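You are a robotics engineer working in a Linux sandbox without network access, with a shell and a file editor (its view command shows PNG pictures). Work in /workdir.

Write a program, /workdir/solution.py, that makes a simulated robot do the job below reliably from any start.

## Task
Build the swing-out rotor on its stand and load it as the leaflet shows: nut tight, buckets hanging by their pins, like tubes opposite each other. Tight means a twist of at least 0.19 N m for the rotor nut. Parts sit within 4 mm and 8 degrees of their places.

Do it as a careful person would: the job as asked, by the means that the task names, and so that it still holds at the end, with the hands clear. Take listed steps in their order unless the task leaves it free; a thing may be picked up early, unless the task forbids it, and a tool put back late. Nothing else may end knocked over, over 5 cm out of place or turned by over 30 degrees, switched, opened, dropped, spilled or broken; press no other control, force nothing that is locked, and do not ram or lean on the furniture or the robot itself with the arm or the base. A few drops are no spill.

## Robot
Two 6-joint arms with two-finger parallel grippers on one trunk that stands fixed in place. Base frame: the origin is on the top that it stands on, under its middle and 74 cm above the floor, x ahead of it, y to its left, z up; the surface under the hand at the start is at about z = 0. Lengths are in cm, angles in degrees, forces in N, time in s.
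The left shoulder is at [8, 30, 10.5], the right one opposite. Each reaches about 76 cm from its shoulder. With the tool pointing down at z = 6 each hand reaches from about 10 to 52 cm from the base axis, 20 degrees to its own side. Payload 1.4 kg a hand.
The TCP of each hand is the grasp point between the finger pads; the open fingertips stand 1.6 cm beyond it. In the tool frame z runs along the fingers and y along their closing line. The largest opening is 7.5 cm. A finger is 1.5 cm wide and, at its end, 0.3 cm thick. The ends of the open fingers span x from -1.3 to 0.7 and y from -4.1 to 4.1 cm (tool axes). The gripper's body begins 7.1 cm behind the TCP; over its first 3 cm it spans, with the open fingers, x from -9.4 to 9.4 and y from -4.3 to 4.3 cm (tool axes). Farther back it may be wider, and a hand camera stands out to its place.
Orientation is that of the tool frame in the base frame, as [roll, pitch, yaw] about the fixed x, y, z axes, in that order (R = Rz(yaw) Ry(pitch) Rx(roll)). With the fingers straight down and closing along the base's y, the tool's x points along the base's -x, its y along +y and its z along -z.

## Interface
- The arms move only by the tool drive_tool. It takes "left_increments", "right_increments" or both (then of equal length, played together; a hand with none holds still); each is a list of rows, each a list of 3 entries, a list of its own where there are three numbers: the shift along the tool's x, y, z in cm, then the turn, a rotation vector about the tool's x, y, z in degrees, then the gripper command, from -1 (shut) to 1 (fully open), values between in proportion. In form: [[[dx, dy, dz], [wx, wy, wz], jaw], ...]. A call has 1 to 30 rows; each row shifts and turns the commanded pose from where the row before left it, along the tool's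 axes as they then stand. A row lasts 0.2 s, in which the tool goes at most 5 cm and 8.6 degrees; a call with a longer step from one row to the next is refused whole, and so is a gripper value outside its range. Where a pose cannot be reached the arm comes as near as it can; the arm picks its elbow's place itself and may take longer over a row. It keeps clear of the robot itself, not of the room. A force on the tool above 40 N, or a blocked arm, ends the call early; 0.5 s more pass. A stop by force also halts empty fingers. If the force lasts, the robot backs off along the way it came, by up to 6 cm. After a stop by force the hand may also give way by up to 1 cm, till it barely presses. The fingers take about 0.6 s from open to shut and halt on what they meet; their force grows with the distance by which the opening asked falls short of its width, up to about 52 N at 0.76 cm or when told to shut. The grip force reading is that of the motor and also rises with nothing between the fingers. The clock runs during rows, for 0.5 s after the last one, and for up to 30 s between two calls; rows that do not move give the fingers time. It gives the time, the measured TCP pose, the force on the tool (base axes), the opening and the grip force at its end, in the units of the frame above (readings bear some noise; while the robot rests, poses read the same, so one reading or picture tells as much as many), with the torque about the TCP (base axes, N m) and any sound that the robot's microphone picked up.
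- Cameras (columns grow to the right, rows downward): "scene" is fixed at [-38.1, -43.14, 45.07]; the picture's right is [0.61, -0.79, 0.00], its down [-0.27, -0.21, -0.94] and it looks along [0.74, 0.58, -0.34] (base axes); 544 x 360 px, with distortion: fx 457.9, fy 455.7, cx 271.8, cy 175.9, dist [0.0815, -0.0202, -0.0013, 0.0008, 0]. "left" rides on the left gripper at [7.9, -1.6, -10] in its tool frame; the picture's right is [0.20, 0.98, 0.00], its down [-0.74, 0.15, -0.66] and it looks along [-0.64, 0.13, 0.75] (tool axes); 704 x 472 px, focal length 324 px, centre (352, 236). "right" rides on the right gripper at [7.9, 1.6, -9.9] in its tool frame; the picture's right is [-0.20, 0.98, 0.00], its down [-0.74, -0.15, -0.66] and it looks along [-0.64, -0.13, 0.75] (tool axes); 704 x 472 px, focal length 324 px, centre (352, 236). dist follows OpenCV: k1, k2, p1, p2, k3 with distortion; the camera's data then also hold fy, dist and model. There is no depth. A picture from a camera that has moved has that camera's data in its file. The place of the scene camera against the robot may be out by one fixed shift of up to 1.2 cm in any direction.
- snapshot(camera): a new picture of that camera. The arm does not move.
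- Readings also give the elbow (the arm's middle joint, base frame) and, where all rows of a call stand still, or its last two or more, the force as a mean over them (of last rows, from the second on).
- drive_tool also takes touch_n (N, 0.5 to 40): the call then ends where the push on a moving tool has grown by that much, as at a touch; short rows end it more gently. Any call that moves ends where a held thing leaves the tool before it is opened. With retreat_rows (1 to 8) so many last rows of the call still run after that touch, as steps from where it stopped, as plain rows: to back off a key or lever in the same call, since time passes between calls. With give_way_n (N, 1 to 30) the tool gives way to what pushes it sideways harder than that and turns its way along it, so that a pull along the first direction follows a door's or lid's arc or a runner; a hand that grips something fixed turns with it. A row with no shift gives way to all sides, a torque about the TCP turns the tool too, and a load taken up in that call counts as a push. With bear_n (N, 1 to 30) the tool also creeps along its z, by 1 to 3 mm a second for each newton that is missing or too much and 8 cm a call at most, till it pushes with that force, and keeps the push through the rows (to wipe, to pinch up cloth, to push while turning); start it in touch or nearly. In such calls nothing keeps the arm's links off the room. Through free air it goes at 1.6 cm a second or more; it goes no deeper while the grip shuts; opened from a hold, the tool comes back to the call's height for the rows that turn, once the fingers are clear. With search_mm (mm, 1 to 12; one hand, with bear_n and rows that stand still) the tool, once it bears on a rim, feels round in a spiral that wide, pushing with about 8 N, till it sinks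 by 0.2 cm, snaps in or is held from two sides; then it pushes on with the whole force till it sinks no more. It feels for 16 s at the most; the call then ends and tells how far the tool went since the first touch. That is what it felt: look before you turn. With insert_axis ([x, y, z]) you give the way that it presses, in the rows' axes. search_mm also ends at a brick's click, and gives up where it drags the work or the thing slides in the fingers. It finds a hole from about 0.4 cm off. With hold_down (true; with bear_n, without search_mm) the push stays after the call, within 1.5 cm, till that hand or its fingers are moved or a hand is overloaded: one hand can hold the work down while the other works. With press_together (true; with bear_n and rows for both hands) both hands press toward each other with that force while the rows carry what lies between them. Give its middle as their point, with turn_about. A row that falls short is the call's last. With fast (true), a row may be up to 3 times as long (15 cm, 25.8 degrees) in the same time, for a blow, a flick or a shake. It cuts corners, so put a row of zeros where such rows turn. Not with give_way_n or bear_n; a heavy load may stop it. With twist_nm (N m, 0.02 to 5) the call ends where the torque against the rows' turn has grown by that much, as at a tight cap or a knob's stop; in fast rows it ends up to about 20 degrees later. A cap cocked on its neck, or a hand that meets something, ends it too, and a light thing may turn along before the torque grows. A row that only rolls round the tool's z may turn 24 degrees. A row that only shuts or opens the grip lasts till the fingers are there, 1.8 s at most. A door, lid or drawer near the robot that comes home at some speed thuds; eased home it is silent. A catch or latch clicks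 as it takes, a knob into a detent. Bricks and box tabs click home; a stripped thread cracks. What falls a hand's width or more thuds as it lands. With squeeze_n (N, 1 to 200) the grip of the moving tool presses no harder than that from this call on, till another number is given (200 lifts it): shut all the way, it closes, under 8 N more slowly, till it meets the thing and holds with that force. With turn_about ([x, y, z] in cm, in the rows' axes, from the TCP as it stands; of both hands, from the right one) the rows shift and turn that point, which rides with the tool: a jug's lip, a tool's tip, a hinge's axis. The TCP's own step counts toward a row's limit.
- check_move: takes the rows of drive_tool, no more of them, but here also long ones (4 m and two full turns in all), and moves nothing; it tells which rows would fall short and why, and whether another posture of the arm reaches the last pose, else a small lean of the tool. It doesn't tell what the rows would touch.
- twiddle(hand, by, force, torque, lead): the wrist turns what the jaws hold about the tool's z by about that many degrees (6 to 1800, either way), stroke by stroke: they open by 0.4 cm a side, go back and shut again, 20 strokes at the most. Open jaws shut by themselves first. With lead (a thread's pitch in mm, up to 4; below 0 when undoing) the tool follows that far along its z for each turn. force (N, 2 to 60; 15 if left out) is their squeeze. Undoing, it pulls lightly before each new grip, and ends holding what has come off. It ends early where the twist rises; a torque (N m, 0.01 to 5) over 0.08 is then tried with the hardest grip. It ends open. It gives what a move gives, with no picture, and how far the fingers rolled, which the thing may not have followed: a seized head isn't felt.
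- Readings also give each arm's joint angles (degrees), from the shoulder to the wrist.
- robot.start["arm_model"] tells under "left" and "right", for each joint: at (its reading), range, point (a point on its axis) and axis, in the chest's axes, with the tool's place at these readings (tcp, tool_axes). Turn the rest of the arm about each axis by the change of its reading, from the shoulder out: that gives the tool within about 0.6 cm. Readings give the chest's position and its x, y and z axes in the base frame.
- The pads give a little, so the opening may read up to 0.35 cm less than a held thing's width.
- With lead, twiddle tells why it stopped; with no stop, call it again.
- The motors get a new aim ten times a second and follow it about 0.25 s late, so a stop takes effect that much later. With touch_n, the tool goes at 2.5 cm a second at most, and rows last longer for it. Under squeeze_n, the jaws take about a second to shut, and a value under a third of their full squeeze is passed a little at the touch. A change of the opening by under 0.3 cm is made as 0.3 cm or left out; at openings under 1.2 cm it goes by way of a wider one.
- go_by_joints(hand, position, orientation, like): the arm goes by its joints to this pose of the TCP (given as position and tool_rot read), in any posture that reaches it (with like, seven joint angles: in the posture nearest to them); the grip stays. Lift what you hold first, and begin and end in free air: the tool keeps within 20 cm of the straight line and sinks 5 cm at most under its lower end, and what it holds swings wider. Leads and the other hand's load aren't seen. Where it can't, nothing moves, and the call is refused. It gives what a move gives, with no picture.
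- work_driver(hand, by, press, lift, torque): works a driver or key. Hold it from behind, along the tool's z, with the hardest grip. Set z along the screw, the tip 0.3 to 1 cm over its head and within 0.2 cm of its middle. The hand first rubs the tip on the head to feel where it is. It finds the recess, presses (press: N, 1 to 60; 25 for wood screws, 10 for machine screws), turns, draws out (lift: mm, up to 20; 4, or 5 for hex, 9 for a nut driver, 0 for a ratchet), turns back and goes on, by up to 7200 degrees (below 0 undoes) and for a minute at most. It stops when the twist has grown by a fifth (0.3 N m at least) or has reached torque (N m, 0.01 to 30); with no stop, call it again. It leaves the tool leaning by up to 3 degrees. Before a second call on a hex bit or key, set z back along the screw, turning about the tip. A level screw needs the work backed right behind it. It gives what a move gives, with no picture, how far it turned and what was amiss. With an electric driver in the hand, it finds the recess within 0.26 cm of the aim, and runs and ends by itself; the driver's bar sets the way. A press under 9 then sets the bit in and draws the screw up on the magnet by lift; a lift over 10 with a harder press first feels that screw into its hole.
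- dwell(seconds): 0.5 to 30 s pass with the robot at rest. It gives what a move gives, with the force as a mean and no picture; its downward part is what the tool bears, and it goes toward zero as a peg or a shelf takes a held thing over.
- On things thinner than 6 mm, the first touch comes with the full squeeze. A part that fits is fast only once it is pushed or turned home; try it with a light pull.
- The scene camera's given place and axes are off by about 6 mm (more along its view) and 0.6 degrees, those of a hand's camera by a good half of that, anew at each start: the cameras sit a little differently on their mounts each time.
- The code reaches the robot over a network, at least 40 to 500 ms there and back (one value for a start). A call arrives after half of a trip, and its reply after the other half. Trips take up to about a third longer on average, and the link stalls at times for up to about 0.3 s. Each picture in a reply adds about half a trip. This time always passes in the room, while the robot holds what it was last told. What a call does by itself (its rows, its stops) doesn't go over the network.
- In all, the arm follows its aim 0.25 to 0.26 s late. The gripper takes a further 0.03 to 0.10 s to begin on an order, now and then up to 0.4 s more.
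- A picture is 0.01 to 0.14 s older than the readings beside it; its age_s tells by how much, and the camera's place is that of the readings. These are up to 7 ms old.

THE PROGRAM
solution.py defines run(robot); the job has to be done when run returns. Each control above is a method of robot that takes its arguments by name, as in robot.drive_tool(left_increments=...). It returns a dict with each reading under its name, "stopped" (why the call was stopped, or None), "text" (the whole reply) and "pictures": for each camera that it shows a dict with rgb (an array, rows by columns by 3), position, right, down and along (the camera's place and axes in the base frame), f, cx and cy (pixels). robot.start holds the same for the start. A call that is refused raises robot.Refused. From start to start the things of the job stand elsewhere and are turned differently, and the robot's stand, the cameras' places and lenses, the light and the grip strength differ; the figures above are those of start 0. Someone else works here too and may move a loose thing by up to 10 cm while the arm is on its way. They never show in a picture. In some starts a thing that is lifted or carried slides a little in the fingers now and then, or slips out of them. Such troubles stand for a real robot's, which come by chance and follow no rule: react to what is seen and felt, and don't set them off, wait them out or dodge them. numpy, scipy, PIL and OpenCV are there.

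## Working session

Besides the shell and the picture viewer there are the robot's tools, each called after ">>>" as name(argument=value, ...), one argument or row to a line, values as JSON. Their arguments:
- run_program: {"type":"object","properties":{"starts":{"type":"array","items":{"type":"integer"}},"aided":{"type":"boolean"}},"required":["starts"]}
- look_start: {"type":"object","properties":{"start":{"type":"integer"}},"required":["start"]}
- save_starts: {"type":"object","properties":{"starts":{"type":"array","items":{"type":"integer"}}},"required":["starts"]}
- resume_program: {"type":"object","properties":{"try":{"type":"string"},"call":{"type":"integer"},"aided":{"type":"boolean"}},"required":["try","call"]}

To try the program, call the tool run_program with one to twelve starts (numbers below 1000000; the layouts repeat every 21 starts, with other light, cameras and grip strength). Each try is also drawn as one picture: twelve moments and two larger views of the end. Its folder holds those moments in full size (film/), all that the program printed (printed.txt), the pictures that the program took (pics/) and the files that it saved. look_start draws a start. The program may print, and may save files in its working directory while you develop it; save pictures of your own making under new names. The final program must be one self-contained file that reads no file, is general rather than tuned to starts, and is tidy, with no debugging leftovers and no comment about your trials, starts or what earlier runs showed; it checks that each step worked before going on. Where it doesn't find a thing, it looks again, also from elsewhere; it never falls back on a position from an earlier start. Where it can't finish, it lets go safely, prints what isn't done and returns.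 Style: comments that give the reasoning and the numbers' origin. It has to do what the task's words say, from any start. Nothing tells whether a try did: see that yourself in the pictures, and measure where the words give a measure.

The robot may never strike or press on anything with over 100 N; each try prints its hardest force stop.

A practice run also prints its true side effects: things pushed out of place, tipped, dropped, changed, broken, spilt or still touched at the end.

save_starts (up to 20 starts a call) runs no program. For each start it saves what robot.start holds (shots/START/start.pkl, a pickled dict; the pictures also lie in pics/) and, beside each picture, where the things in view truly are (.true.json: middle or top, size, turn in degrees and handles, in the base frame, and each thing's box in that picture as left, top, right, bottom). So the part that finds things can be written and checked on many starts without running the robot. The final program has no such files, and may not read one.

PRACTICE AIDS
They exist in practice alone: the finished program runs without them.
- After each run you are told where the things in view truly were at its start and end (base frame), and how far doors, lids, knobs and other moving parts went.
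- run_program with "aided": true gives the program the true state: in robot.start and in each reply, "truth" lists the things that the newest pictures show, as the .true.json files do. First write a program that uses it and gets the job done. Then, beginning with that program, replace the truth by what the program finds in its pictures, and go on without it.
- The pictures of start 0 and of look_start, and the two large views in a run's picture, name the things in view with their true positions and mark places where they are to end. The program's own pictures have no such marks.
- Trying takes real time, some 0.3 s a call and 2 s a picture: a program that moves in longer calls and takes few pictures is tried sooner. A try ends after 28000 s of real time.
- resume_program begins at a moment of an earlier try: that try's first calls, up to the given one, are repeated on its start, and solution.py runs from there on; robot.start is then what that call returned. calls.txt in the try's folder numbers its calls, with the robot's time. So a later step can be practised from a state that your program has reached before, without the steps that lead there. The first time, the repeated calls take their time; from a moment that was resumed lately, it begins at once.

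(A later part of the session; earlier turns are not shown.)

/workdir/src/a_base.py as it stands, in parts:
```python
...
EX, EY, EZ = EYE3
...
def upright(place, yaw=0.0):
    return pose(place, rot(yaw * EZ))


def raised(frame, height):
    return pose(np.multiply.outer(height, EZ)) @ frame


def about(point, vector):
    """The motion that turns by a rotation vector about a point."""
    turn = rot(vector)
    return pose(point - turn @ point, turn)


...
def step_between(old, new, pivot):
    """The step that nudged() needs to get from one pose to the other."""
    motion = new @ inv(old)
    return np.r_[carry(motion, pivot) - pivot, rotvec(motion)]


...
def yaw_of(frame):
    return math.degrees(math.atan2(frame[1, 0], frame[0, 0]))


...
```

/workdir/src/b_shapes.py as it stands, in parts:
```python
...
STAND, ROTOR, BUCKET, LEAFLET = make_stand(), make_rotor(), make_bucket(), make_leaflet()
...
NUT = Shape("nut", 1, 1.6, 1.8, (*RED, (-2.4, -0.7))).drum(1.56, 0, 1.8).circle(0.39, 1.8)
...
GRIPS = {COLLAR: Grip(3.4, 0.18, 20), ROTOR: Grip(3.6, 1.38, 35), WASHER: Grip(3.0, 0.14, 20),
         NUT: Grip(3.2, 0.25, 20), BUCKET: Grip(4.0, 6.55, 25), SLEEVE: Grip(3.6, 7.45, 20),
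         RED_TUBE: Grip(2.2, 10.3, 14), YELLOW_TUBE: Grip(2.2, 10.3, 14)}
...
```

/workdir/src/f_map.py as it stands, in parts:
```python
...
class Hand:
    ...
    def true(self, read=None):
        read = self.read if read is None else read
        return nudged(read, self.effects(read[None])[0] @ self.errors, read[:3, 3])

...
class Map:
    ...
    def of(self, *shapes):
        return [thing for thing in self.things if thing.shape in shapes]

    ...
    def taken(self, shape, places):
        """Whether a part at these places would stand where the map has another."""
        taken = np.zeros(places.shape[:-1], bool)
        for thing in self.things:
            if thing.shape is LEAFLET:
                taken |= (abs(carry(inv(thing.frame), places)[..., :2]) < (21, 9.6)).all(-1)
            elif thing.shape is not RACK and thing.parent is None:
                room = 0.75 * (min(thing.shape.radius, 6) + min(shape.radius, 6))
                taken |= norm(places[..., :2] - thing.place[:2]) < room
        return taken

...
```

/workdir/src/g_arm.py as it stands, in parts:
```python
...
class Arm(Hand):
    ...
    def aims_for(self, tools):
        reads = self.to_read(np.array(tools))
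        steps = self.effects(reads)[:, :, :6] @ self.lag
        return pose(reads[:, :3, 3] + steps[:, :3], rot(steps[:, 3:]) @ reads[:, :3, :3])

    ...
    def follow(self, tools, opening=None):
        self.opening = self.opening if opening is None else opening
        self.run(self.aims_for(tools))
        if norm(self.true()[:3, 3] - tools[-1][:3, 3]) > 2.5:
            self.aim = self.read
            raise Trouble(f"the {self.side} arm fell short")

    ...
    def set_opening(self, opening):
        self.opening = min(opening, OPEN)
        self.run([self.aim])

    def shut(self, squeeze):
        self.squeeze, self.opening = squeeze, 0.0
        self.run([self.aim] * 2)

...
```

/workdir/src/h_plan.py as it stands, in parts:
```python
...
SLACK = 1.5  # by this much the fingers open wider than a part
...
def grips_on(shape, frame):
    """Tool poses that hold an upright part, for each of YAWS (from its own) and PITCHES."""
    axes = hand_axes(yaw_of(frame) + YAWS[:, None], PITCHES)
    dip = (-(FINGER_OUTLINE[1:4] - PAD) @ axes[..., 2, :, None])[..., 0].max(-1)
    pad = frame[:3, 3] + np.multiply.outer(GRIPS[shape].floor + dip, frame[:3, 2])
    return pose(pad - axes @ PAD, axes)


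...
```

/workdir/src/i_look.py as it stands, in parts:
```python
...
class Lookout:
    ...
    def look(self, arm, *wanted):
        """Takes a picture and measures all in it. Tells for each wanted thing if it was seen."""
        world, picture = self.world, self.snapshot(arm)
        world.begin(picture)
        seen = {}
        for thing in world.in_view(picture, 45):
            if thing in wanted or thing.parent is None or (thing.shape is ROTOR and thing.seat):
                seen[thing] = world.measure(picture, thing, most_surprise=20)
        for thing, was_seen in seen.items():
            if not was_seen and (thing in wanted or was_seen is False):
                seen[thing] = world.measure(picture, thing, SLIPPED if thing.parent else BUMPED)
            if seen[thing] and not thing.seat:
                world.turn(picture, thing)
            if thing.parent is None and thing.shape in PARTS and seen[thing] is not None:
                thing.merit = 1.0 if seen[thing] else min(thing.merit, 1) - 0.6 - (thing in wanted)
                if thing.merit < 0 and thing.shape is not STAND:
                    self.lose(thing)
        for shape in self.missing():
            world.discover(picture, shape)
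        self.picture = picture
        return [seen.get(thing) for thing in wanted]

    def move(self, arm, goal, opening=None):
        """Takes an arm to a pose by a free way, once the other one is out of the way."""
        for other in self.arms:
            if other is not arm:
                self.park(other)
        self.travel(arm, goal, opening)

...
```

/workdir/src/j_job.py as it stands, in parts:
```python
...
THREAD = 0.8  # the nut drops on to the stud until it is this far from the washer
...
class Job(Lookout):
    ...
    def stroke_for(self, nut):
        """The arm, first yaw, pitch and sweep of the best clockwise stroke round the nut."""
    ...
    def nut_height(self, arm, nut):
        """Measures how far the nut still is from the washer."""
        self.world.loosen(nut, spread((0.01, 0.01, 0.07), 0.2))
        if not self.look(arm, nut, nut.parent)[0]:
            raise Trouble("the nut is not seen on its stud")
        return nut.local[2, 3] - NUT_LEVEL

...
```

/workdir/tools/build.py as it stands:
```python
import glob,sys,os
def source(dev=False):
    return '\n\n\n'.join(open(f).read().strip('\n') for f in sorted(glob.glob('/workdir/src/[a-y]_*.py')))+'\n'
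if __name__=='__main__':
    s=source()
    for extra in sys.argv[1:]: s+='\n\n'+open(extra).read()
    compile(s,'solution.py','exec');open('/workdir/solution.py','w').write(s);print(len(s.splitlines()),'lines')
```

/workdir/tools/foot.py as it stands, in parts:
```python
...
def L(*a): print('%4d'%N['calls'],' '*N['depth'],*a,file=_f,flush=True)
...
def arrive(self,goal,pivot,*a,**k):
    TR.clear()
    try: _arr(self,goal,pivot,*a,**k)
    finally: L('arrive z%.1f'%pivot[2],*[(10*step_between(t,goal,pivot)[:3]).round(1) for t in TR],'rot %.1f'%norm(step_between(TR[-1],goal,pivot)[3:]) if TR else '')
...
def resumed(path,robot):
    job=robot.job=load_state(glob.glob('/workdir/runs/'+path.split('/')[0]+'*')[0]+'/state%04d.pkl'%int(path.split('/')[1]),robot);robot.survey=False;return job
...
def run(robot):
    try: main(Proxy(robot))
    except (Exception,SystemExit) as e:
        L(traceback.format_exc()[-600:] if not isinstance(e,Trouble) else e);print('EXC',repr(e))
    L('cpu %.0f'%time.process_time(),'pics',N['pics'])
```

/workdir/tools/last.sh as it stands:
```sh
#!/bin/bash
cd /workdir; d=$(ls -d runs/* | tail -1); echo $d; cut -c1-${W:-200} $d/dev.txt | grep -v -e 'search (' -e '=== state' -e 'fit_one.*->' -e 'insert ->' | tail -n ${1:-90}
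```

```bash
cd /workdir && W=170 tools/last.sh 210 | tail -n 170
```

```text
 196    look#63 l [True, True] sta q0.82 s0.19 x4 | nut q0.73 s1.00 x1
 196   nut_height L nut[35.3 18.8 12. ] -> 0.83 
 197   arrive z12.0 [-0.2 -0.2 -2.6] rot 0.8
 202    look#64 l [True, True] sta q0.82 s0.17 x2 | nut q0.63 s1.00 x3
 202   nut_height L nut[35.3 18.7 12. ] -> 0.78 
 204   arrive z12.0 [ 1.3 -0.6  1.8] [ 0.1  0.9 -1. ] rot 0.1
 209    look#65 l [True, True] sta q0.81 s0.16 x2 | nut q0.69 s1.00 x2
 209   nut_height L nut[35.3 18.7 12. ] -> 0.73 
 211   arrive z12.0 [ 0.6  1.7 -2.3] [-0.2 -0.2 -0.6] rot 0.4
 213   STOP stopped in row 4 (left hand): the torque grew by the amount asked; the commanded pose is now the measured one [0.16, 0.33, -0.06] [0.4, 0.7, 2.3] gap 3.04
 216    look#66 l [True, True] sta q0.81 s0.13 x1 | nut q0.72 s0.99 x2
 216   nut_height L nut[35.3 18.7 12. ] -> 0.72 
 218   arrive z12.0 [-1.6  0.5 -0. ] [-1.1  0.5  4.2] rot 0.5
 223    look#67 l [True, True] sta q0.81 s0.16 x2 | nut q0.66 s1.00 x2
 223   nut_height L nut[35.3 18.7 11.9] -> 0.70 
 225   arrive z11.9 [ 0.6 -0.  -3.8] [ 0.1 -0.7 -0.5] rot 0.4
 230    look#68 l [True, True] sta q0.81 s0.17 x1 | nut q0.71 s1.00 x4
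 230   nut_height L nut[35.3 18.7 11.9] -> 0.65 
 232   arrive z11.9 [0.5 1.6 1.6] [-0.5  0.4  0.9] rot 0.2
 237    look#69 l [True, True] sta q0.82 s0.13 x1 | nut q0.72 s1.00 x4
 237   nut_height L nut[35.3 18.7 11.8] -> 0.60 
 239   arrive z11.8 [-1.4 -1.9  3.3] [ 0.4 -0.4 -2. ] rot 0.2
 244    look#70 l [True, True] sta q0.85 s0.19 x1 | nut q0.70 s1.00 x1
 244   nut_height L nut[35.3 18.7 11.8] -> 0.56 
 245   arrive z11.8 [-0.6  0.4  0. ] rot 0.2
 250    look#71 l [True, True] sta q0.82 s0.16 x0 | nut q0.71 s1.00 x7
 250   nut_height L nut[35.3 18.7 11.7] -> 0.51 
 252   arrive z11.7 [ 2.7  0.4 -1.2] [-1.  -0.2  1.2] rot 0.4
 257    look#72 l [True, True] sta q0.84 s0.17 x1 | nut q0.66 s0.99 x2
 257   nut_height L nut[35.3 18.7 11.7] -> 0.46 
 259   arrive z11.7 [-1.2  0.9  3.7] [-1.2  0.9 -1.1] rot 0.3
 264    look#73 l [True, True] sta q0.81 s0.18 x2 | nut q0.67 s1.00 x11
 264   nut_height L nut[35.3 18.7 11.6] -> 0.41 
 265   arrive z11.6 [ 0.9 -1.1  0.1] rot 0.3
 270    look#74 l [True, True] sta q0.83 s0.17 x0 | nut q0.69 s1.00 x4
 270   nut_height L nut[35.3 18.7 11.6] -> 0.37 
 272   arrive z11.6 [ 0.9  1.4 -4.7] [-0.4  0.4 -0.2] rot 0.2
 277    look#75 l [True, True] sta q0.84 s0.18 x1 | nut q0.77 s1.00 x2
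 277   nut_height L nut[35.3 18.7 11.6] -> 0.32 
 278   arrive z11.6 [0.2 1.2 1.4] rot 0.1
 283    look#76 l [True, True] sta q0.86 s0.17 x1 | nut q0.81 s1.00 x2
 283   nut_height L nut[35.3 18.7 11.5] -> 0.29 
 284   arrive z11.5 [-0.6 -0.9  0.7] rot 0.3
 289    look#77 l [True, True] sta q0.84 s0.17 x0 | nut q0.79 s1.00 x2
 289   nut_height L nut[35.3 18.7 11.5] -> 0.26 
 290   arrive z11.5 [ 0.8  0.9 -0.3] rot 0.3
 295    look#78 l [True, True] sta q0.86 s0.16 x0 | nut q0.74 s1.00 x9
 295   nut_height L nut[35.3 18.7 11.4] -> 0.21 
 296   arrive z11.4 [-0.1 -1.   1.2] rot 0.6
 301    look#79 l [True, True] sta q0.86 s0.16 x0 | nut q0.80 s0.76 x5
 301   nut_height L nut[35.3 18.7 11.4] -> 0.15 
 302   arrive z11.4 [-1.1  0.2 -1. ] rot 0.4
 307    look#80 l [True, True] sta q0.85 s0.18 x0 | nut q0.79 s0.76 x4
 307   nut_height L nut[35.3 18.7 11.4] -> 0.12 
 309   arrive z11.4 [-1.4  0.1 -1.4] [ 0.8 -0.9  2.1] rot 0.5
 311   STOP stopped in row 13 (left hand): the torque grew by the amount asked; the commanded pose is now the measured one [0.0, 0.0, -0.01] [-0.4, 1.6, 0.5] gap 3.04
 314    look#81 l [True, True] sta q0.83 s0.18 x0 | nut q0.89 s0.75 x4
 314   nut_height L nut[35.3 18.7 11.3] -> 0.10 
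 316   arrive z11.3 [ 2.8 -2.5 -1.1] [ 0.7 -1.1  1.2] rot 0.3
 321    look#82 l [True, True] sta q0.83 s0.20 x0 | nut q0.90 s0.75 x2
 321   nut_height L nut[35.3 18.7 11.3] -> 0.11 
 322   arrive z11.3 [ 0.   0.4 -1.3] rot 0.4
 327    look#83 l [True, True] sta q0.85 s0.19 x0 | nut q0.82 s0.75 x2
 327   nut_height L nut[35.3 18.7 11.3] -> 0.10 
 329   arrive z11.3 [ 0.4  1.6 -1. ] [ 1.3  0.3 -1.2] rot 0.2
 334    look#84 l [True, True] sta q0.85 s0.17 x0 | nut q0.80 s0.75 x0
 334   nut_height L nut[35.3 18.7 11.3] -> 0.10 
 335   arrive z11.3 [-0.3 -0.2  1.5] rot 0.5
 337   STOP stopped in row 15 (left hand): the held thing left the tool; the commanded pose is now the measured one [-0.1, -0.03, -0.05] [0.1, -0.4, -0.4] gap 0.0
 340    look#85 l [True, True] sta q0.82 s0.14 x0 | nut q0.86 s0.75 x0
 340   nut_height L nut[35.3 18.7 11.3] -> 0.10 
 342   arrive z11.3 [ 0.3 -4.3  1. ] [-0.5 -0.4  0.5] rot 0.2
 347    look#86 l [True, True] sta q0.82 s0.19 x0 | nut q0.89 s0.75 x1 | lea q0.90 s0.51 x22 | lea q0.92 s0.50 x26
 347   nut_height L nut[35.3 18.7 11.3] -> 0.10 
 349   arrive z11.3 [1.5 0.4 2. ] [-0.4  0.8 -3.6] rot 0.3
 351   STOP stopped in row 13 (left hand): the held thing left the tool; the commanded pose is now the measured one [0.02, -0.05, 0.06] [-0.3, -2.7, 0.7] gap 0.72
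 354    look#87 l [True, True] sta q0.85 s0.17 x0 | nut q0.83 s0.64 x2 | lea q0.97 s0.50 x25 | lea q1.00 s0.50 x28
 354   nut_height L nut[35.3 18.7 11.3] -> 0.10 
 356   arrive z11.3 [-3.4  2.7  1.5] [-0.6 -0.4 -2. ] rot 0.2
 358   STOP stopped in row 12 (left hand): the held thing left the tool; the commanded pose is now the measured one [-0.04, -0.11, 0.0] [0.5, -0.3, -0.5] gap 0.0
 361    look#88 l [True, True] rot q0.79 s0.61 x34 | sta q0.83 s0.21 x1 | nut q0.87 s0.76 x0
 361   nut_height L nut[35.3 18.7 11.3] -> 0.11 
 363   arrive z11.3 [ 4.7 -0.4  2.1] [ 0.1 -2.6  2.5] rot 0.3
 365   STOP stopped in row 10 (left hand): the torque grew by the amount asked; the commanded pose is now the measured one [-0.1, 0.01, -0.11] [-1.1, 0.9, 0.1] gap 3.04
 368    look#89 l [True, None] rot q0.14 s0.63 x8 | sta q0.40 s0.21 x7 | nut q0.79 s0.64 x22 | lea q1.00 s0.51 x27 | rot q0.10 s0.60 x14 | sta q0.43 s0.22 x3 | nut q0.82 
 368   nut_height L nut[35.3 19.  11.3] -> 0.09 
 370   arrive z11.3 [-4.3  3.6 -0.7] [-1.   1.6 -5. ] rot 0.8
 372   STOP stopped in row 11 (left hand): the held thing left the tool; the commanded pose is now the measured one [-0.05, -0.05, 0.01] [0.1, 0.0, -0.2] gap 0.0
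 375    look#90 l [True, None] rot q0.11 s0.61 x11 | sta q0.41 s0.17 x12 | nut q0.86 s0.70 x13 | rot q0.18 s0.61 x1 | sta q0.41 s0.17 x17
 375   nut_height L nut[35.3 19.  11.3] -> 0.04 
 377   arrive z11.3 [ 5.7 -3.3  3.1] [-0.5 -1.   0.1] rot 0.2
 379   STOP stopped in row 11 (left hand): the held thing left the tool; the commanded pose is now the measured one [-0.03, -0.07, -0.01] [0.4, -0.8, 0.4] gap 0.0
 382    look#91 l [True, None] rot q0.12 s0.60 x8 | sta q0.49 s0.16 x9 | nut q0.76 s1.00 x2 | rot q0.10 s0.58 x15 | sta q0.44 s0.17 x0
 382   nut_height L nut[35.3 19.  11.3] -> 0.06 
 384   arrive z11.3 [ 0.7  1.4 -2.9] [-0.  -0.5 -0.1] rot 0.1
 386   STOP stopped in row 3 (left hand): the torque grew by the amount asked; the commanded pose is now the measured one [0.01, 0.02, -0.17] [-1.7, 1.2, 0.7] gap 3.06
 389    look#92 l [True, True] rot q0.10 s0.62 x9 | sta q0.52 s0.13 x15 | nut q0.85 s0.62 x9 | lea q1.00 s0.50 x23 | rot q0.10 s0.58 x13 | lea q1.00 s0.51 x22
 389   nut_height L nut[35.3 18.9 11.3] -> 0.08 
 391   arrive z11.3 [-5.8  0.5  2.9] [ 1.  -0.4  0.8] rot 0.2
 393   STOP stopped in row 11 (left hand): the held thing left the tool; the commanded pose is now the measured one [0.02, -0.04, 0.05] [0.3, -0.3, -0.8] gap 0.0
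 396    look#93 l [True, None] rot q0.13 s0.60 x13 | sta q0.48 s0.18 x12 | nut q0.87 s0.80 x6 | rot q0.15 s0.60 x1 | sta q0.45 s0.19 x0
 396   nut_height L nut[35.3 18.9 11.4] -> 0.12 
 398   arrive z11.4 [-0.6  1.7  0.3] [ 0.7 -0.   1.6] rot 0.6
 400   STOP stopped in row 14 (left hand): the held thing left the tool; the commanded pose is now the measured one [0.02, -0.06, 0.13] [-0.4, -2.2, -2.2] gap 0.0
 403    look#94 l [True, None] rot q0.07 s0.61 x3 | sta q0.23 s0.16 x6 | nut q0.43 s0.94 x36 | rot q0.12 s0.61 x1 | sta q0.42 s0.18 x2 | nut q0.75 s0.84 x1
 403   nut_height L nut[35.1 19.1 11.3] -> 0.11 
 404   arrive z11.3 [-0.3 -1.  -2.5] rot 0.7
 406   STOP stopped in row 7 (left hand): the torque grew by the amount asked; the commanded pose is now the measured one [0.06, 0.17, 0.04] [0.3, 1.4, 2.7] gap 3.0
 409    look#95 l [True, None] rot q0.10 s0.61 x6 | sta q0.22 s0.18 x9 | nut q0.72 s0.90 x5 | rot q0.14 s0.58 x15 | sta q0.49 s0.20 x2
 409   nut_height L nut[35.  19.1 11.3] -> 0.10 
 410   arrive z11.3 [-0.1  0.9  2. ] rot 0.5
 413  tighten !! the nut does not get tight
 415  recover ->  
 415   stroke_for nut[35.  19.1 11.3] -> (L,6,4,140.00) 
 417    look#96 l [True, True] rot q0.09 s0.77 x14 | sta q0.09 s0.17 x2 | nut q0.53 s0.86 x61 | rot q0.20 s0.73 x29 | sta q0.50 s0.15 x5 | nut q0.93 s0.76 x1
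 417   nut_height L nut[34.8 19.7 11.4] -> 0.17 
 419    look#97 l [True, True] rot q0.15 s0.61 x2 | sta q0.64 s0.19 x1 | nut q0.82 s0.77 x16 | rot q0.14 s0.64 x40
 419   nut_height L nut[35.  19.7 11.3] -> 0.07 
 420   arrive z11.3 [ 0.1 -0.4 -1.1] rot 0.3
 425    look#98 l [True, True] rot q0.13 s0.61 x2 | sta q0.67 s0.17 x1 | nut q0.86 s0.78 x2 | rot q0.15 s0.65 x40
 425   nut_height L nut[35.  19.7 11.3] -> 0.07 
 426   arrive z11.3 [ 1.2  0.1 -0.1] rot 0.5
 431    look#99 l [True, True] rot q0.12 s0.60 x4 | sta q0.58 s0.17 x1 | nut q0.78 s0.78 x2 | rot q0.11 s0.59 x12
 431   nut_height L nut[35.  19.7 11.3] -> 0.07 
 433   arrive z11.3 [ 0.8  1.5 -4. ] [-0.3 -0.1 -0.2] rot 0.4
 438    look#100 l [True, True] rot q0.15 s0.60 x1 | sta q0.60 s0.16 x0 | nut q0.82 s0.80 x3 | rot q0.11 s0.58 x14
 438   nut_height L nut[35.  19.6 11.3] -> 0.08 
 440   arrive z11.3 [ 1.4 -1.6  3.3] [-0.7 -0.5 -1.6] rot 0.3
 445    look#101 l [True, True] rot q0.13 s0.60 x6 | sta q0.63 s0.17 x3 | nut q0.81 s0.90 x12 | rot q0.13 s0.67 x43
 445   nut_height L nut[35.  19.7 11.4] -> 0.12 
 446   arrive z11.4 [ 0.7  0.8 -2.2] rot 0.7
 448   STOP stopped in row 14 (left hand): the held thing left the tool; the commanded pose is now the measured one [-0.04, -0.06, -0.01] [1.1, 0.4, 0.3] gap 0.0
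 451    look#102 l [True, True] rot q0.15 s0.59 x2 | sta q0.58 s0.16 x2 | nut q0.83 s0.79 x5 | rot q0.08 s0.55 x13
 451   nut_height L nut[35.  19.6 11.3] -> 0.08 
 453   arrive z11.3 [ 1.4 -3.2  3.7] [ 0.2  0.2 -0.2] rot 0.5
 458    look#103 l [True, True] rot q0.15 s0.61 x3 | sta q0.54 s0.18 x1 | nut q0.78 s0.81 x0 | rot q0.11 s0.60 x13
 458   nut_height L nut[35.  19.6 11.3] -> 0.08 
 460   arrive z11.3 [ 1.1  1.5 -1.4] [ 0.  -0.3 -1.3] rot 0.3
 462   STOP stopped in row 19 (left hand): the torque grew by the amount asked; the commanded pose is now the measured one [0.02, 0.15, -0.1] [2.2, 0.0, 0.3] gap 3.04
 465    look#104 l [True, True] rot q0.12 s0.62 x1 | sta q0.61 s0.15 x0 | nut q0.87 s0.63 x1 | rot q0.13 s0.58 x11
 465   nut_height L nut[35.  19.6 11.3] -> 0.08 
 467   arrive z11.3 [-5.   1.5  4.3] [-0.7 -0.2 -1.9] rot 0.3
 472    look#105 l [True, True] rot q0.12 s0.59 x255 | sta q0.12 s0.17 x2 | nut q0.17 s0.79 x6 | rot q0.15 s0.59 x17 | sta q0.55 s0.26 x6 | nut q0.82 s0.54 x1
 472   nut_height L nut[34.6 20.7 11.2] -> -0.03 
 473   arrive z11.2 [ 0.4  0.7 -1.1] rot 0.2
 475   STOP stopped in row 15 (left hand): the held thing left the tool; the commanded pose is now the measured one [-0.01, -0.02, 0.03] [0.3, -0.1, -0.2] gap 0.0
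 478    look#106 l [True, True] rot q0.10 s0.58 x45 | sta q0.09 s0.15 x3 | nut q0.31 s0.80 x50 | rot q0.14 s0.58 x2 | sta q0.53 s0.20 x4 | nut q0.62 s0.99 x1
 478   nut_height L nut[34.  20.7 11.4] -> 0.10 
 480   arrive z11.4 [ 3.2 -1.8  3.2] [-0.5 -2.3  0. ] rot 0.2
 485    look#107 l [True, None] rot q0.20 s0.60 x31 | sta q0.53 s0.20 x25 | nut q0.81 s0.79 x62 | rot q0.22 s0.61 x1 | sta q0.48 s0.21 x11 | nut q0.82 s0.84 x1
 485   nut_height L nut[33.9 20.9 11.4] -> 0.13 
 486   arrive z11.4 [ 0.   1.3 -2. ] rot 0.4
 488   STOP stopped in row 19 (left hand): the torque grew by the amount asked; the commanded pose is now the measured one [0.06, -0.3, 0.02] [0.4, 0.4, 0.5] gap 3.0
 491    look#108 l [True, None] rot q0.07 s0.60 x76 | sta q0.14 s0.19 x6 | nut q0.37 s0.79 x47 | rot q0.15 s0.61 x19 | sta q0.40 s0.24 x12 | nut q0.82 s0.69 x6
 491   nut_height L nut[33.5 21.8 11.1] -> -0.13 
 493   arrive z11.1 [-2.9  1.1  2.2] [-1.3  1.6 -4.3] rot 0.5
 498    look#109 l [True, None] rot q0.08 s0.56 x92 | sta q0.00 s0.16 x0 | nut q0.38 s1.00 x15 | rot q0.12 s0.63 x42 | sta q0.40 s0.25 x26 | nut q0.77 s0.89 x2
 498   nut_height L nut[33.2 22.1 11.1] -> -0.14 
 499   arrive z11.1 [ 0.6 -0.2  0.3] rot 0.3
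 501   STOP stopped in row 11 (left hand): the held thing left the tool; the commanded pose is now the measured one [0.01, -0.05, -0.02] [-0.6, 0.6, 0.7] gap 0.0
 504    look#110 l [True, None] rot q0.12 s0.62 x49 | sta q0.07 s0.17 x10 | nut q0.71 s0.78 x4 | rot q0.13 s0.56 x16 | sta q0.37 s0.27 x50
 504   nut_height L nut[33.2 22.  11.2] -> -0.11 
 506   arrive z11.2 [ 4.7 -1.8  3.9] [-0.4 -0.4 -1.2] rot 0.4
 508   STOP stopped in row 4 (left hand): the torque grew by the amount asked; the commanded pose is now the measured one [0.25, 0.39, 0.04] [0.9, -0.5, -0.2] gap 3.08
 511    look#111 l [True, None] rot q0.10 s0.54 x50 | sta q0.15 s0.14 x12 | nut q0.69 s0.75 x10 | rot q0.16 s0.60 x11 | sta q0.22 s0.23 x28
 511   nut_height L nut[33.1 22.  11.2] -> -0.12 
 513   arrive z11.2 [-3.6  2.4 -1.3] [-1.2 -0.1  0. ] rot 0.4
 517  tighten !! the left arm fell short
 517  the left arm fell short
 517  cpu 45 pics 112
```

View /workdir/runs/021_start0/film.png

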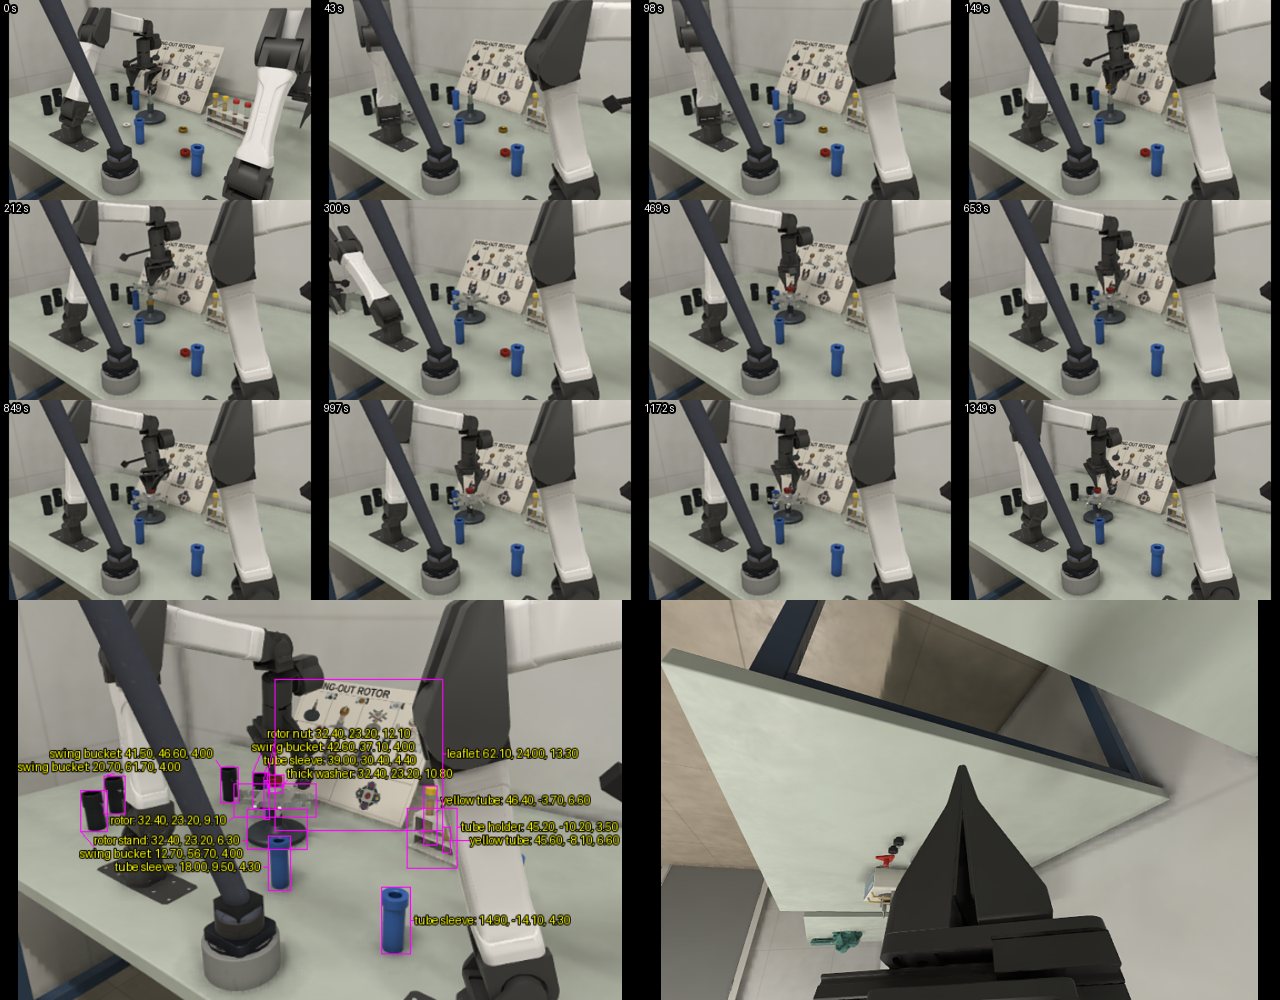

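```bash
cd /workdir && ls runs/021_start0/state*; sed -n 1,12p runs/021_start0/calls.txt | cut -c1-200; sed -n 318,322p runs/021_start0/calls.txt | cut -c1-300; W=220 tools/last.sh 400 | head -n 110
```

```text
runs/021_start0/state0050.pkl
runs/021_start0/state0084.pkl
runs/021_start0/state0111.pkl
runs/021_start0/state0118.pkl
runs/021_start0/state0139.pkl
runs/021_start0/state0167.pkl
runs/021_start0/state0192.pkl
runs/021_start0/state0415.pkl
1 1.0 s go_by_joints
2 4.2 s drive_tool
3 4.5 s snapshot
4 6.9 s drive_tool
5 7.2 s snapshot
6 9.7 s drive_tool
7 9.9 s snapshot
8 14.7 s drive_tool
9 15.0 s snapshot
10 17.6 s drive_tool
11 17.9 s snapshot
12 20.8 s drive_tool
318 772.6 s drive_tool
319 774.0 s drive_tool
320 778.8 s drive_tool
321 779.1 s snapshot
322 784.7 s drive_tool
runs/021_start0
  45  survey ->   21.5s
  45  leaflet[62.9 23.8 -0. ]/7y-97 stand[35.4 18.8 -0. ]/9y-13 sleeve[39.1 30.2  0. ]/6 bucket[41.9 46.7  0. ]/7 collar[34.   2.1 -0. ]/10 washer[24.5 21.9 -0. ]/4 sleeve[ 15.  -14.3   0. ]/6 sleeve[18.2  9.4  0. ]/5 ye
  45  [array([ 0.1,  0.5, -0. ,  0.2, -0.4, -2.3]), array([-0.4,  0.4,  0.2, -1.3,  0.9, -0.6])]
  45  search .. ->  
  48   look#21 l [True] sta q0.76 s0.78 x2 | lea q1.00 s0.67 x234
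  50   look#22 l [True] sta q0.72 s0.67 x3
  50  inspect stand[35.4 18.8  0. ] 2 -> 2 
  50   plan collar[34.   2.1 -0. ] seat(stand [35.4 18.8  6.6]) -> (9.06,L,(35,3),seat(stand [35.4 18.8  6.6])) 
  52    look#23 l [True] col q0.94 s1.00 x2
  54    look#24 l [True] col q0.85 s1.00 x4
  57    arrive z1.7 [-0.1  0.4 -6.2] [-0.1  0.8 -1.6] rot 0.4
  58    look#25 l [True] col q0.89 s1.00 x13
  60    arrive z1.7 [ 1.4 -1.7  0.2] [ 1.  -2.1  0.2] rot 0.6
  61    look#26 l [True] col q0.89 s1.00 x8
  63    arrive z1.7 [-2.1  3.9 -0.2] [-0.6  0.5  0.5] rot 0.4
  64    look#27 l [True] col q0.88 s1.00 x5
  66   pick L collar[33.8  2.5  9. ] (35,3) -> True gap 3.24 posture [-45.  39.  11. -14.   4.]
  67    bring -> [0. 0. 0.] posture [-21.  31.  15.  -0.   6.]
  68     look#28 l [True, True] sta q0.76 s0.72 x7 | col q0.85 s0.68 x1 | lea q1.00 s0.58 x248 | lea q1.00 s0.58 x219
  68    sight ->  rel [ 0.01 -0.1   6.78] tilt 1.0 twist 0.0 F [-3.1, 0.1, -2.1]
  70    arrive z12.8 [ 0.1 -0.9  5.6] [-0.6 -0.3 -1.4] rot 0.4
  71     look#29 l [True, True] sta q0.77 s0.69 x26 | col q0.86 s0.68 x0 | sle q0.89 s1.00 x22 | buc q0.83 s0.87 x22 | yel q0.92 s0.71 x29 | yel q0.93 s0.70 x25 | lea q1.00 s0.60 x244 | sta q0.74 s0.70 x2 | lea q1.00 s0.
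  71    sight ->  rel [0.15 0.14 6.37] tilt 0.4 twist -0.0 F [2.4, -0.8, 1.8]
  72    arrive z12.8 [ 0.2 -0.   0.7] rot 0.1
  73     look#30 l [True, True] sta q0.73 s0.69 x4 | col q0.88 s0.68 x0 | red q0.96 s0.62 x22
  73    sight ->  rel [-0.02  0.01  6.14] tilt 0.2 twist -0.0 F [3.5, 1.0, 1.0]
  75    arrive z10.5 [ 0.7 -0.9  1.7] [-0.3  0.1 -0.6] rot 0.3
  76     look#31 l [True, True] sta q0.73 s0.67 x7 | col q0.84 s0.65 x1
  76    sight ->  rel [-0.   -0.07  3.93] tilt 0.2 twist 0.0 F [3.3, -1.1, 0.4]
  77    lower -> True rel [ 0.02 -0.02  3.2 ] tilt 0.2 twist -0.0 F [2.7, -2.1, -0.1]
  80     before wiggle h 0.20 aim-read -0.39 [1.6, -1.3, 0.3]
  81    lower -> True rel [0.04 0.01 0.01] tilt 1.0 twist -0.0 F [2.0, -0.1, 2.7]
  84    look#32 l [True, True] sta q0.70 s0.67 x9 | col q0.95 s0.84 x1 | sta q0.70 s0.66 x2
  84   let_go L seat(stand [35.3 18.6  6.6]) [0. 0. 0.] ->  
  84   plan rotor[20.7 39.6  0. ] seat(stand [35.3 18.6  7.8]) -> (9.68,L,(33,3),seat(stand [35.3 18.6  7.8])) 
  86    look#33 l [True] rot q0.90 s0.91 x4
  88    look#34 l [True] rot q0.89 s0.83 x2
  91    arrive z2.9 [-1.2 -1.9 -4. ] [-0.3 -0.8 -0.6] rot 0.2
  92    look#35 l [True] rot q0.86 s0.79 x2
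  94   pick L rotor[20.2 39.4  7.6] (33,3) -> True gap 3.46 posture [33. 17. 11. 22.  5.]
  95    bring -> [0. 0. 0.] posture [-21.  31.  16. -18.   5.]
  96     look#36 l [True, True] rot q0.82 s0.73 x0 | sta q0.86 s0.26 x1
  96    sight ->  rel [-0.2  -0.08  5.59] tilt 0.5 twist 0.4 F [-0.4, -0.4, -1.7]
  98    arrive z12.8 [ 0.3  2.1 11.9] [0.4 0.4 0.4] rot 0.5
  99     look#37 l [True, True] rot q0.85 s0.73 x0 | sta q0.85 s0.23 x13
  99    sight ->  rel [-0.02 -0.12  4.94] tilt 0.5 twist -0.2 F [2.6, -2.0, -1.0]
 102    arrive z10.5 [ 1.5  0.6 -1.6] [ 0.4 -0.4  1.5] [ 0.1 -0.2  0.2] rot 0.2
 103     look#38 l [True, True] rot q0.85 s0.73 x0 | sta q0.82 s0.23 x1
 103    sight ->  rel [-0.04 -0.05  2.66] tilt 0.3 twist -0.0 F [3.4, -1.5, 0.1]
 104    lower -> True rel [-0.07  0.    1.96] tilt 0.3 twist -0.1 F [3.4, -0.9, -1.1]
 105     before wiggle h 1.24 aim-read 0.20 [5.0, -2.1, 3.2]
 107     before wiggle h 1.06 aim-read -0.63 [1.8, -1.2, 4.3]
 108    lower -> True rel [0.03 0.07 0.08] tilt 1.0 twist -0.1 F [-1.2, -0.8, -2.0]
 111    look#39 l [True, True] rot q0.84 s0.79 x1 | sta q0.85 s0.21 x2
 111   let_go L seat(stand [35.3 18.7  7.8]) [0. 0. 0.] ->  
 111   plan washer[24.5 21.9 -0. ] seat(stand [35.3 18.7 10.4]) -> (4.96,L,(2,8),seat(stand [35.3 18.7 10.4])) 
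 113    look#40 l [None] was q1.00 s0.16 x2 | was q1.00 s0.17 x0
 115    look#41 l [True] was q0.79 s1.00 x7
 116   pick L washer[24.5 21.9 -0. ] (2,8) !! the arm does not get down to the washer
 116  fit_one (washer) !! the arm does not get down to the washer
 118  recover ->  
 118   plan washer[24.5 21.9 -0. ] seat(stand [35.3 18.8 10.4]) -> (4.11,L,(23,0),seat(table [ 6. 66.  0.])) 
 121    look#42 l [True] was q0.82 s1.00 x1
 123    look#43 l [True] was q0.99 s1.00 x0
 126    arrive z1.6 [-2.8  1.4 -7.8] [-0.1  0.2 -1.4] rot 0.1
 127    look#44 l [True] was q0.93 s1.00 x3
 129   pick L washer[24.2 22.   9.2] (23,0) -> True gap 2.86 posture [ -24.   20.   11. -127.  -12.]
 131    bring -> [0. 0. 0.] posture [ 90.  36.   3.  -1. -13.]
 132     look#45 l [True] was q0.95 s0.61 x2
 132    sight ->  rel [-0.07 -0.16  1.24] tilt 0.2 twist 0.0 F [0.2, -3.1, 0.4]
 134    arrive z0.7 [-1.9 -4.4  3.4] [1.1 1.  3.3] rot 1.0
 135     look#46 l [True] was q0.90 s0.60 x0
 135    sight ->  rel [0.02 0.16 0.36] tilt 1.0 twist -0.0 F [0.1, -0.3, 1.1]
 139    look#47 l [True] was q0.94 s1.00 x5
 139   let_go L seat(table [ 6. 66.  0.]) [0. 0. 0.] ->  
 139   plan washer[ 5.9 66.   0. ] seat(stand [35.3 18.8 10.4]) -> (9.03,L,(23,3),seat(stand [35.3 18.8 10.4])) 
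 141    look#48 l [True] was q0.95 s1.00 x3
 143    look#49 l [True] was q0.93 s1.00 x3
 146    arrive z1.7 [ 1.1  0.4 -4.3] [ 0.2 -1.3 -0.1] rot 0.2
 147    look#50 l [True] was q0.93 s1.00 x6
 149   pick L washer[ 5.6 65.8  8.6] (23,3) -> True gap 2.84 posture [91. 36. 10. -1.  4.]
 150    bring -> [0. 0. 0.] posture [-21.  31.  15.   1.   5.]
 151     look#51 l [True, True] sta q0.68 s0.27 x0 | was q0.83 s0.62 x5 | lea q1.00 s0.64 x218 | lea q1.00 s0.64 x188
 151    sight ->  rel [ 0.2  -0.57  2.72] tilt 2.5 twist -0.0 F [-1.6, 0.8, -1.5]
 155    arrive z12.8 [0.4 0.4 3. ] [ 0.6 -0.1  3. ] [0.4 0.1 3.1] [ 0.9 -0.3  0.6] rot 0.2
 156     look#52 l [True, True] sta q0.78 s0.20 x2 | was q0.81 s0.61 x2 | lea q1.00 s0.67 x220 | lea q1.00 s0.67 x194
 156    sight ->  rel [ 0.13 -0.02  2.28] tilt 0.4 twist 0.0 F [1.7, -0.4, 1.5]
 160    arrive z12.8 [-0.3  0.6 -2.4] [-0.7 -0.  -3.7] [0.9 0.2 1.7] [-0.3 -0.4 -0. ] rot 0.4
 161     look#53 l [True, True] sta q0.78 s0.17 x3 | was q0.87 s0.61 x1 | lea q1.00 s0.68 x223 | lea q1.00 s0.69 x197
 161    sight ->  rel [0.   0.06 2.37] tilt 0.5 twist -0.0 F [1.7, -0.8, 1.6]
 162    lower -> True rel [ 0.01 -0.01  1.36] tilt 0.1 twist -0.0 F [1.6, -0.2, 1.2]
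 164    lower -> True rel [0.03 0.02 0.01] tilt 0.2 twist -0.0 F [2.6, -1.1, 2.0]
 167    look#54 l [True, True] sta q0.75 s0.21 x7 | was q0.92 s0.64 x1 | lea q1.00 s0.61 x221 | lea q1.00 s0.61 x196
 167   let_go L seat(stand [35.3 18.8 10.4]) [0. 0. 0.] ->  
 167   plan nut[20.8 -7.1 -0. ] seat(stand [35.3 18.8 12. ]) -> (9.19,L,(1,3),seat(stand [35.3 18.8 12. ])) 
 169    look#55 l [True] nut q0.75 s1.00 x1
 171    look#56 l [True] nut q0.75 s1.00 x5
 174    arrive z1.8 [ 1.3  0.6 -4.2] [ 0.4 -0.9  1.4] rot 0.3
 175    look#57 l [True] nut q0.67 s1.00 x6
 177   pick L nut[20.7 -7.   8.8] (1,3) -> True gap 3.12 posture [-68.  40.  11.   7.   4.]
 178    bring -> [0. 0. 0.] posture [-21.  31.  15.   1.   5.]
 179     look#58 l [True, True] sta q0.75 s0.24 x0 | nut q0.66 s0.54 x5 | lea q1.00 s0.56 x215 | lea q1.00 s0.56 x186
 179    sight ->  rel [-0.27  0.06  1.48] tilt 0.6 twist 0.0 F [1.8, -1.9, 0.0]
 183    arrive z12.8 [-0.9 -0.4  2.8] [0.1 0.3 2.3] [-0.2 -0.6  0.5] [ 0.2  0.4 -0.8] rot 0.2
 184     look#59 l [True, True] sta q0.81 s0.21 x1 | nut q0.62 s0.56 x6 | lea q1.00 s0.58 x219 | lea q1.00 s0.57 x190
 184    sight ->  rel [0.07 0.01 0.79] tilt 0.6 twist -0.0 F [2.4, -0.8, 1.2]
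 186    arrive z12.8 [-1.2 -0.2  0.7] [ 0.2 -0.1 -0.9] rot 0.2
 187     look#60 l [True, True] sta q0.81 s0.21 x0 | nut q0.64 s0.55 x3 | lea q1.00 s0.58 x218 | lea q1.00 s0.58 x190
 187    sight ->  rel [0.01 0.02 0.85] tilt 0.3 twist 0.0 F [2.3, -1.8, 1.3]
```

```bash
cd /workdir && python3 - <<'E'
import re
p='src/i_look.py';s=open(p).read()
s=s.replace("""            if thing in wanted or thing.parent is None or (thing.shape is ROTOR and thing.seat):
                seen[thing]""","""            if thing.shape is LEAFLET:
                continue
            if thing in wanted or thing.parent is None or (thing.shape is ROTOR and thing.seat):
                seen[thing]""")
open(p,'w').write(s)
E
cat > /tmp/exp.py <<'X'
def main(robot):
    self=resumed('021/192',robot)
    nut, opening = self.world.of(NUT)[0], GRIPS[NUT].width + SLACK
    arm, yaw, pitch, sweep = self.stroke_for(nut)
    turns = np.linspace(0, -sweep, int(sweep / 7.5) + 1)
    def tools():
        first = grips_on(NUT, upright(nut.place, yaw_of(nut.seat.frame)))[yaw, pitch]
        return np.array([about(nut.place, turn * EZ) @ first for turn in turns])
    at = len(turns) // 2
    self.move(arm, raised(tools()[at], NUT.height + 1), opening)
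    self.nut_height(arm, nut);hi=0
    for k in range(22):
        arm.follow(tools()[at::-1])
        h=self.nut_height(arm, nut)
        arm.arrive(tools()[0], nut.place, 0.15, tries=2)
        arm.shut(30)
        press = 0.25 if h > THREAD - 0.15 else 0.08
        aims=arm.aims_for(raised(tools(), -press));out=[]
        step=2 if h<0.3 or k==3 else 6
        at=0
        while at<len(aims)-1:
            arm.run(aims[at+1:at+step+1]);at=min(at+step,len(aims)-1)
            tq=arm.reply['left_ft_torque']
            lagd=step_between(arm.true(),tools()[at],nut.place)
            out.append('%.2f/%.1f/%.1f'%(tq[2],lagd[5],-10*lagd[2]))
            if abs(tq[2])>0.3: hi+=1
            if hi and hi%3==0: hi+=0.001;break
        L('T',' '.join(out),arm.gap)
        hi=round(hi)
        if hi>=6: break
        arm.set_opening(opening)
X
python3 tools/build.py tools/foot.py /tmp/exp.py
```

```text
2056 lines
```

>>> resume_program(
  try="021_start0",
  call=192,
  aided=true,
)

```text
start 0: the program ran to its end; ended at 795 s after 179 calls; force stops 0; side effects: ro nut is still touched; picture: runs/022_start0/film.png
truly, at the start (base frame, cm): rotor stand middle [35.1, 18.9, 6.3], turned -13.0 degrees; collar middle [33.8, 2.3, 0.6], turned -135.0 degrees; rotor middle [20.4, 39.6, 1.3], turned 86.0 degrees; thick washer middle [24.2, 21.9, 0.4], turned -73.0 degrees; swing bucket middle [12.7, 56.7, 4.0], turned -167.0 degrees; tube sleeve middle [38.7, 30.3, 4.3], turned 139.0 degrees; yellow tube middle [46.4, -3.7, 6.6], turned -101.0 degrees; swing bucket middle [20.7, 61.7, 4.0], turned -8.0 degrees; tube sleeve middle [18.0, 9.5, 4.3], turned -111.0 degrees; red tube middle [43.9, -16.7, 6.6], turned -101.0 degrees; swing bucket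 middle [41.5, 46.6, 4.0], turned -25.0 degrees; tube sleeve middle [35.3, -22.6, 4.3], turned -45.0 degrees; yellow tube middle [45.6, -8.1, 6.6], turned -101.0 degrees; swing bucket middle [42.6, 37.1, 4.0], turned 100.0 degrees; tube sleeve middle [14.9, -14.1, 4.3], turned -22.0 degrees; red tube middle [44.8, -12.4, 6.6], turned -101.0 degrees
truly, at the end (base frame, cm): rotor stand middle [35.1, 18.9, 6.3], turned -13.0 degrees; rotor middle [35.1, 18.9, 9.1], turned -10.0 degrees; thick washer middle [35.1, 18.9, 10.8], turned 56.0 degrees; swing bucket middle [12.7, 56.7, 4.0], turned -167.0 degrees; tube sleeve middle [38.7, 30.3, 4.3], turned 139.0 degrees; yellow tube middle [46.4, -3.7, 6.6], turned -101.0 degrees; swing bucket middle [20.7, 61.7, 4.0], turned -8.0 degrees; tube sleeve middle [18.0, 9.5, 4.3], turned -111.0 degrees; swing bucket middle [41.5, 46.6, 4.0], turned -25.0 degrees; yellow tube middle [45.6, -8.1, 6.6], turned -101.0 degrees; swing bucket middle [42.6, 37.1, 4.0], turned 100.0 degrees; tube sleeve middle [14.9, -14.1, 4.3], turned -22.0 degrees; rotor nut middle [35.1, 18.9, 12.1], turned 87.0 degrees; leaflet middle [62.1, 24.0, 13.3], turned -96.0 degrees; tube holder middle [45.2, -10.2, 3.5], turned -101.0 degrees
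```

```bash
cd /workdir && W=250 tools/last.sh 200 | grep -e ' T ' -e nut_height -e STOP -e '!!' -e Trace -e Error
```

```text
 194  nut_height L nut[35.3 18.8 12. ] -> 0.82 
 196  nut_height L nut[35.3 18.7 12.1] -> 0.83 
 201  T 0.07/-1.0/2.6 0.11/-1.1/2.2 0.09/-0.5/1.5 3.04
 204  nut_height L nut[35.3 18.7 12. ] -> 0.79 
 209  T 0.06/-1.0/-2.3 0.08/-1.0/-2.9 0.02/-1.1/-3.1 3.1
 212  nut_height L nut[35.3 18.7 12. ] -> 0.73 
 218  T 0.07/-0.5/-0.0 0.04/-0.4/-0.0 0.10/-0.8/-0.7 3.04
 221  nut_height L nut[35.3 18.7 11.9] -> 0.70 
 233  T 0.09/-1.4/-1.8 0.10/-1.3/-1.9 0.06/-1.5/-1.8 0.08/-1.3/-1.9 0.08/-1.7/-1.9 0.07/-1.4/-2.2 0.05/-1.5/-2.3 0.05/-1.6/-2.4 0.09/-1.3/-2.4 3.08
 236  nut_height L nut[35.3 18.7 11.9] -> 0.65 
 242  T 0.07/-0.4/-1.0 0.03/-0.8/-1.4 0.02/-0.7/-1.3 3.08
 245  nut_height L nut[35.3 18.7 11.8] -> 0.60 
 250  T 0.05/-1.3/1.0 0.07/-1.6/0.6 0.09/-1.4/0.1 3.04
 253  nut_height L nut[35.3 18.7 11.8] -> 0.56 
 259  T 0.03/-1.1/1.1 0.08/-1.5/0.9 0.05/-1.7/0.5 3.08
 262  nut_height L nut[35.3 18.7 11.7] -> 0.52 
 268  T 0.00/-0.8/-0.8 0.08/-1.1/-1.1 0.00/-1.2/-1.3 3.08
 271  nut_height L nut[35.3 18.7 11.7] -> 0.48 
 276  T 0.07/-0.9/-0.6 0.07/-1.2/-0.7 0.03/-0.9/-0.9 3.06
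 279  nut_height L nut[35.3 18.7 11.6] -> 0.41 
 284  T 0.05/-1.5/1.4 0.05/-1.5/1.2 0.07/-1.2/0.8 3.1
 287  nut_height L nut[35.3 18.7 11.6] -> 0.36 
 292  T 0.04/-1.4/0.5 0.07/-1.7/0.3 0.04/-1.5/-0.2 3.04
 295  nut_height L nut[35.3 18.7 11.6] -> 0.32 
 301  T 0.08/-0.7/0.5 0.02/-0.7/0.3 0.08/-1.0/-0.1 3.08
 304  nut_height L nut[35.3 18.7 11.5] -> 0.29 
 315  T 0.10/-1.1/-0.4 0.06/-1.3/-0.5 0.06/-1.5/-0.7 0.04/-1.5/-0.4 0.06/-1.7/-0.4 0.07/-1.7/-0.7 0.06/-1.8/-1.1 0.10/-1.9/-0.9 0.04/-1.7/-1.2 3.08
 318  nut_height L nut[35.3 18.7 11.5] -> 0.25 
 329  T 0.07/-1.2/-1.5 0.08/-1.3/-1.4 0.06/-1.5/-1.4 0.06/-1.7/-1.4 0.05/-1.3/-1.6 0.08/-1.4/-1.7 0.02/-1.8/-1.9 0.07/-1.6/-1.9 0.04/-1.3/-1.9 3.04
 332  nut_height L nut[35.3 18.7 11.4] -> 0.20 
 343  T 0.09/-1.1/-0.6 0.07/-1.1/-0.5 0.07/-0.9/-0.9 0.08/-1.1/-0.7 0.08/-1.2/-0.8 0.02/-1.2/-1.0 0.03/-1.3/-1.4 0.04/-1.5/-1.2 0.00/-1.4/-1.5 3.08
 346  nut_height L nut[35.3 18.7 11.4] -> 0.15 
 357  T 0.06/-0.6/0.8 0.02/-1.0/0.8 0.08/-1.2/0.4 0.03/-1.3/0.4 0.27/-3.0/0.6 0.09/-1.4/0.4 0.49/-4.2/0.6 0.20/-2.0/-0.2 0.49/-3.6/-0.0 3.06
 360  nut_height L nut[35.3 18.7 11.3] -> 0.11 
 363  T 0.42/-3.5/-3.1 3.04
 366  nut_height L nut[35.3 18.7 11.3] -> 0.08 
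 371  T 0.45/-3.1/-0.4 0.31/-2.5/-0.0 0.46/-3.7/0.1 3.04
```

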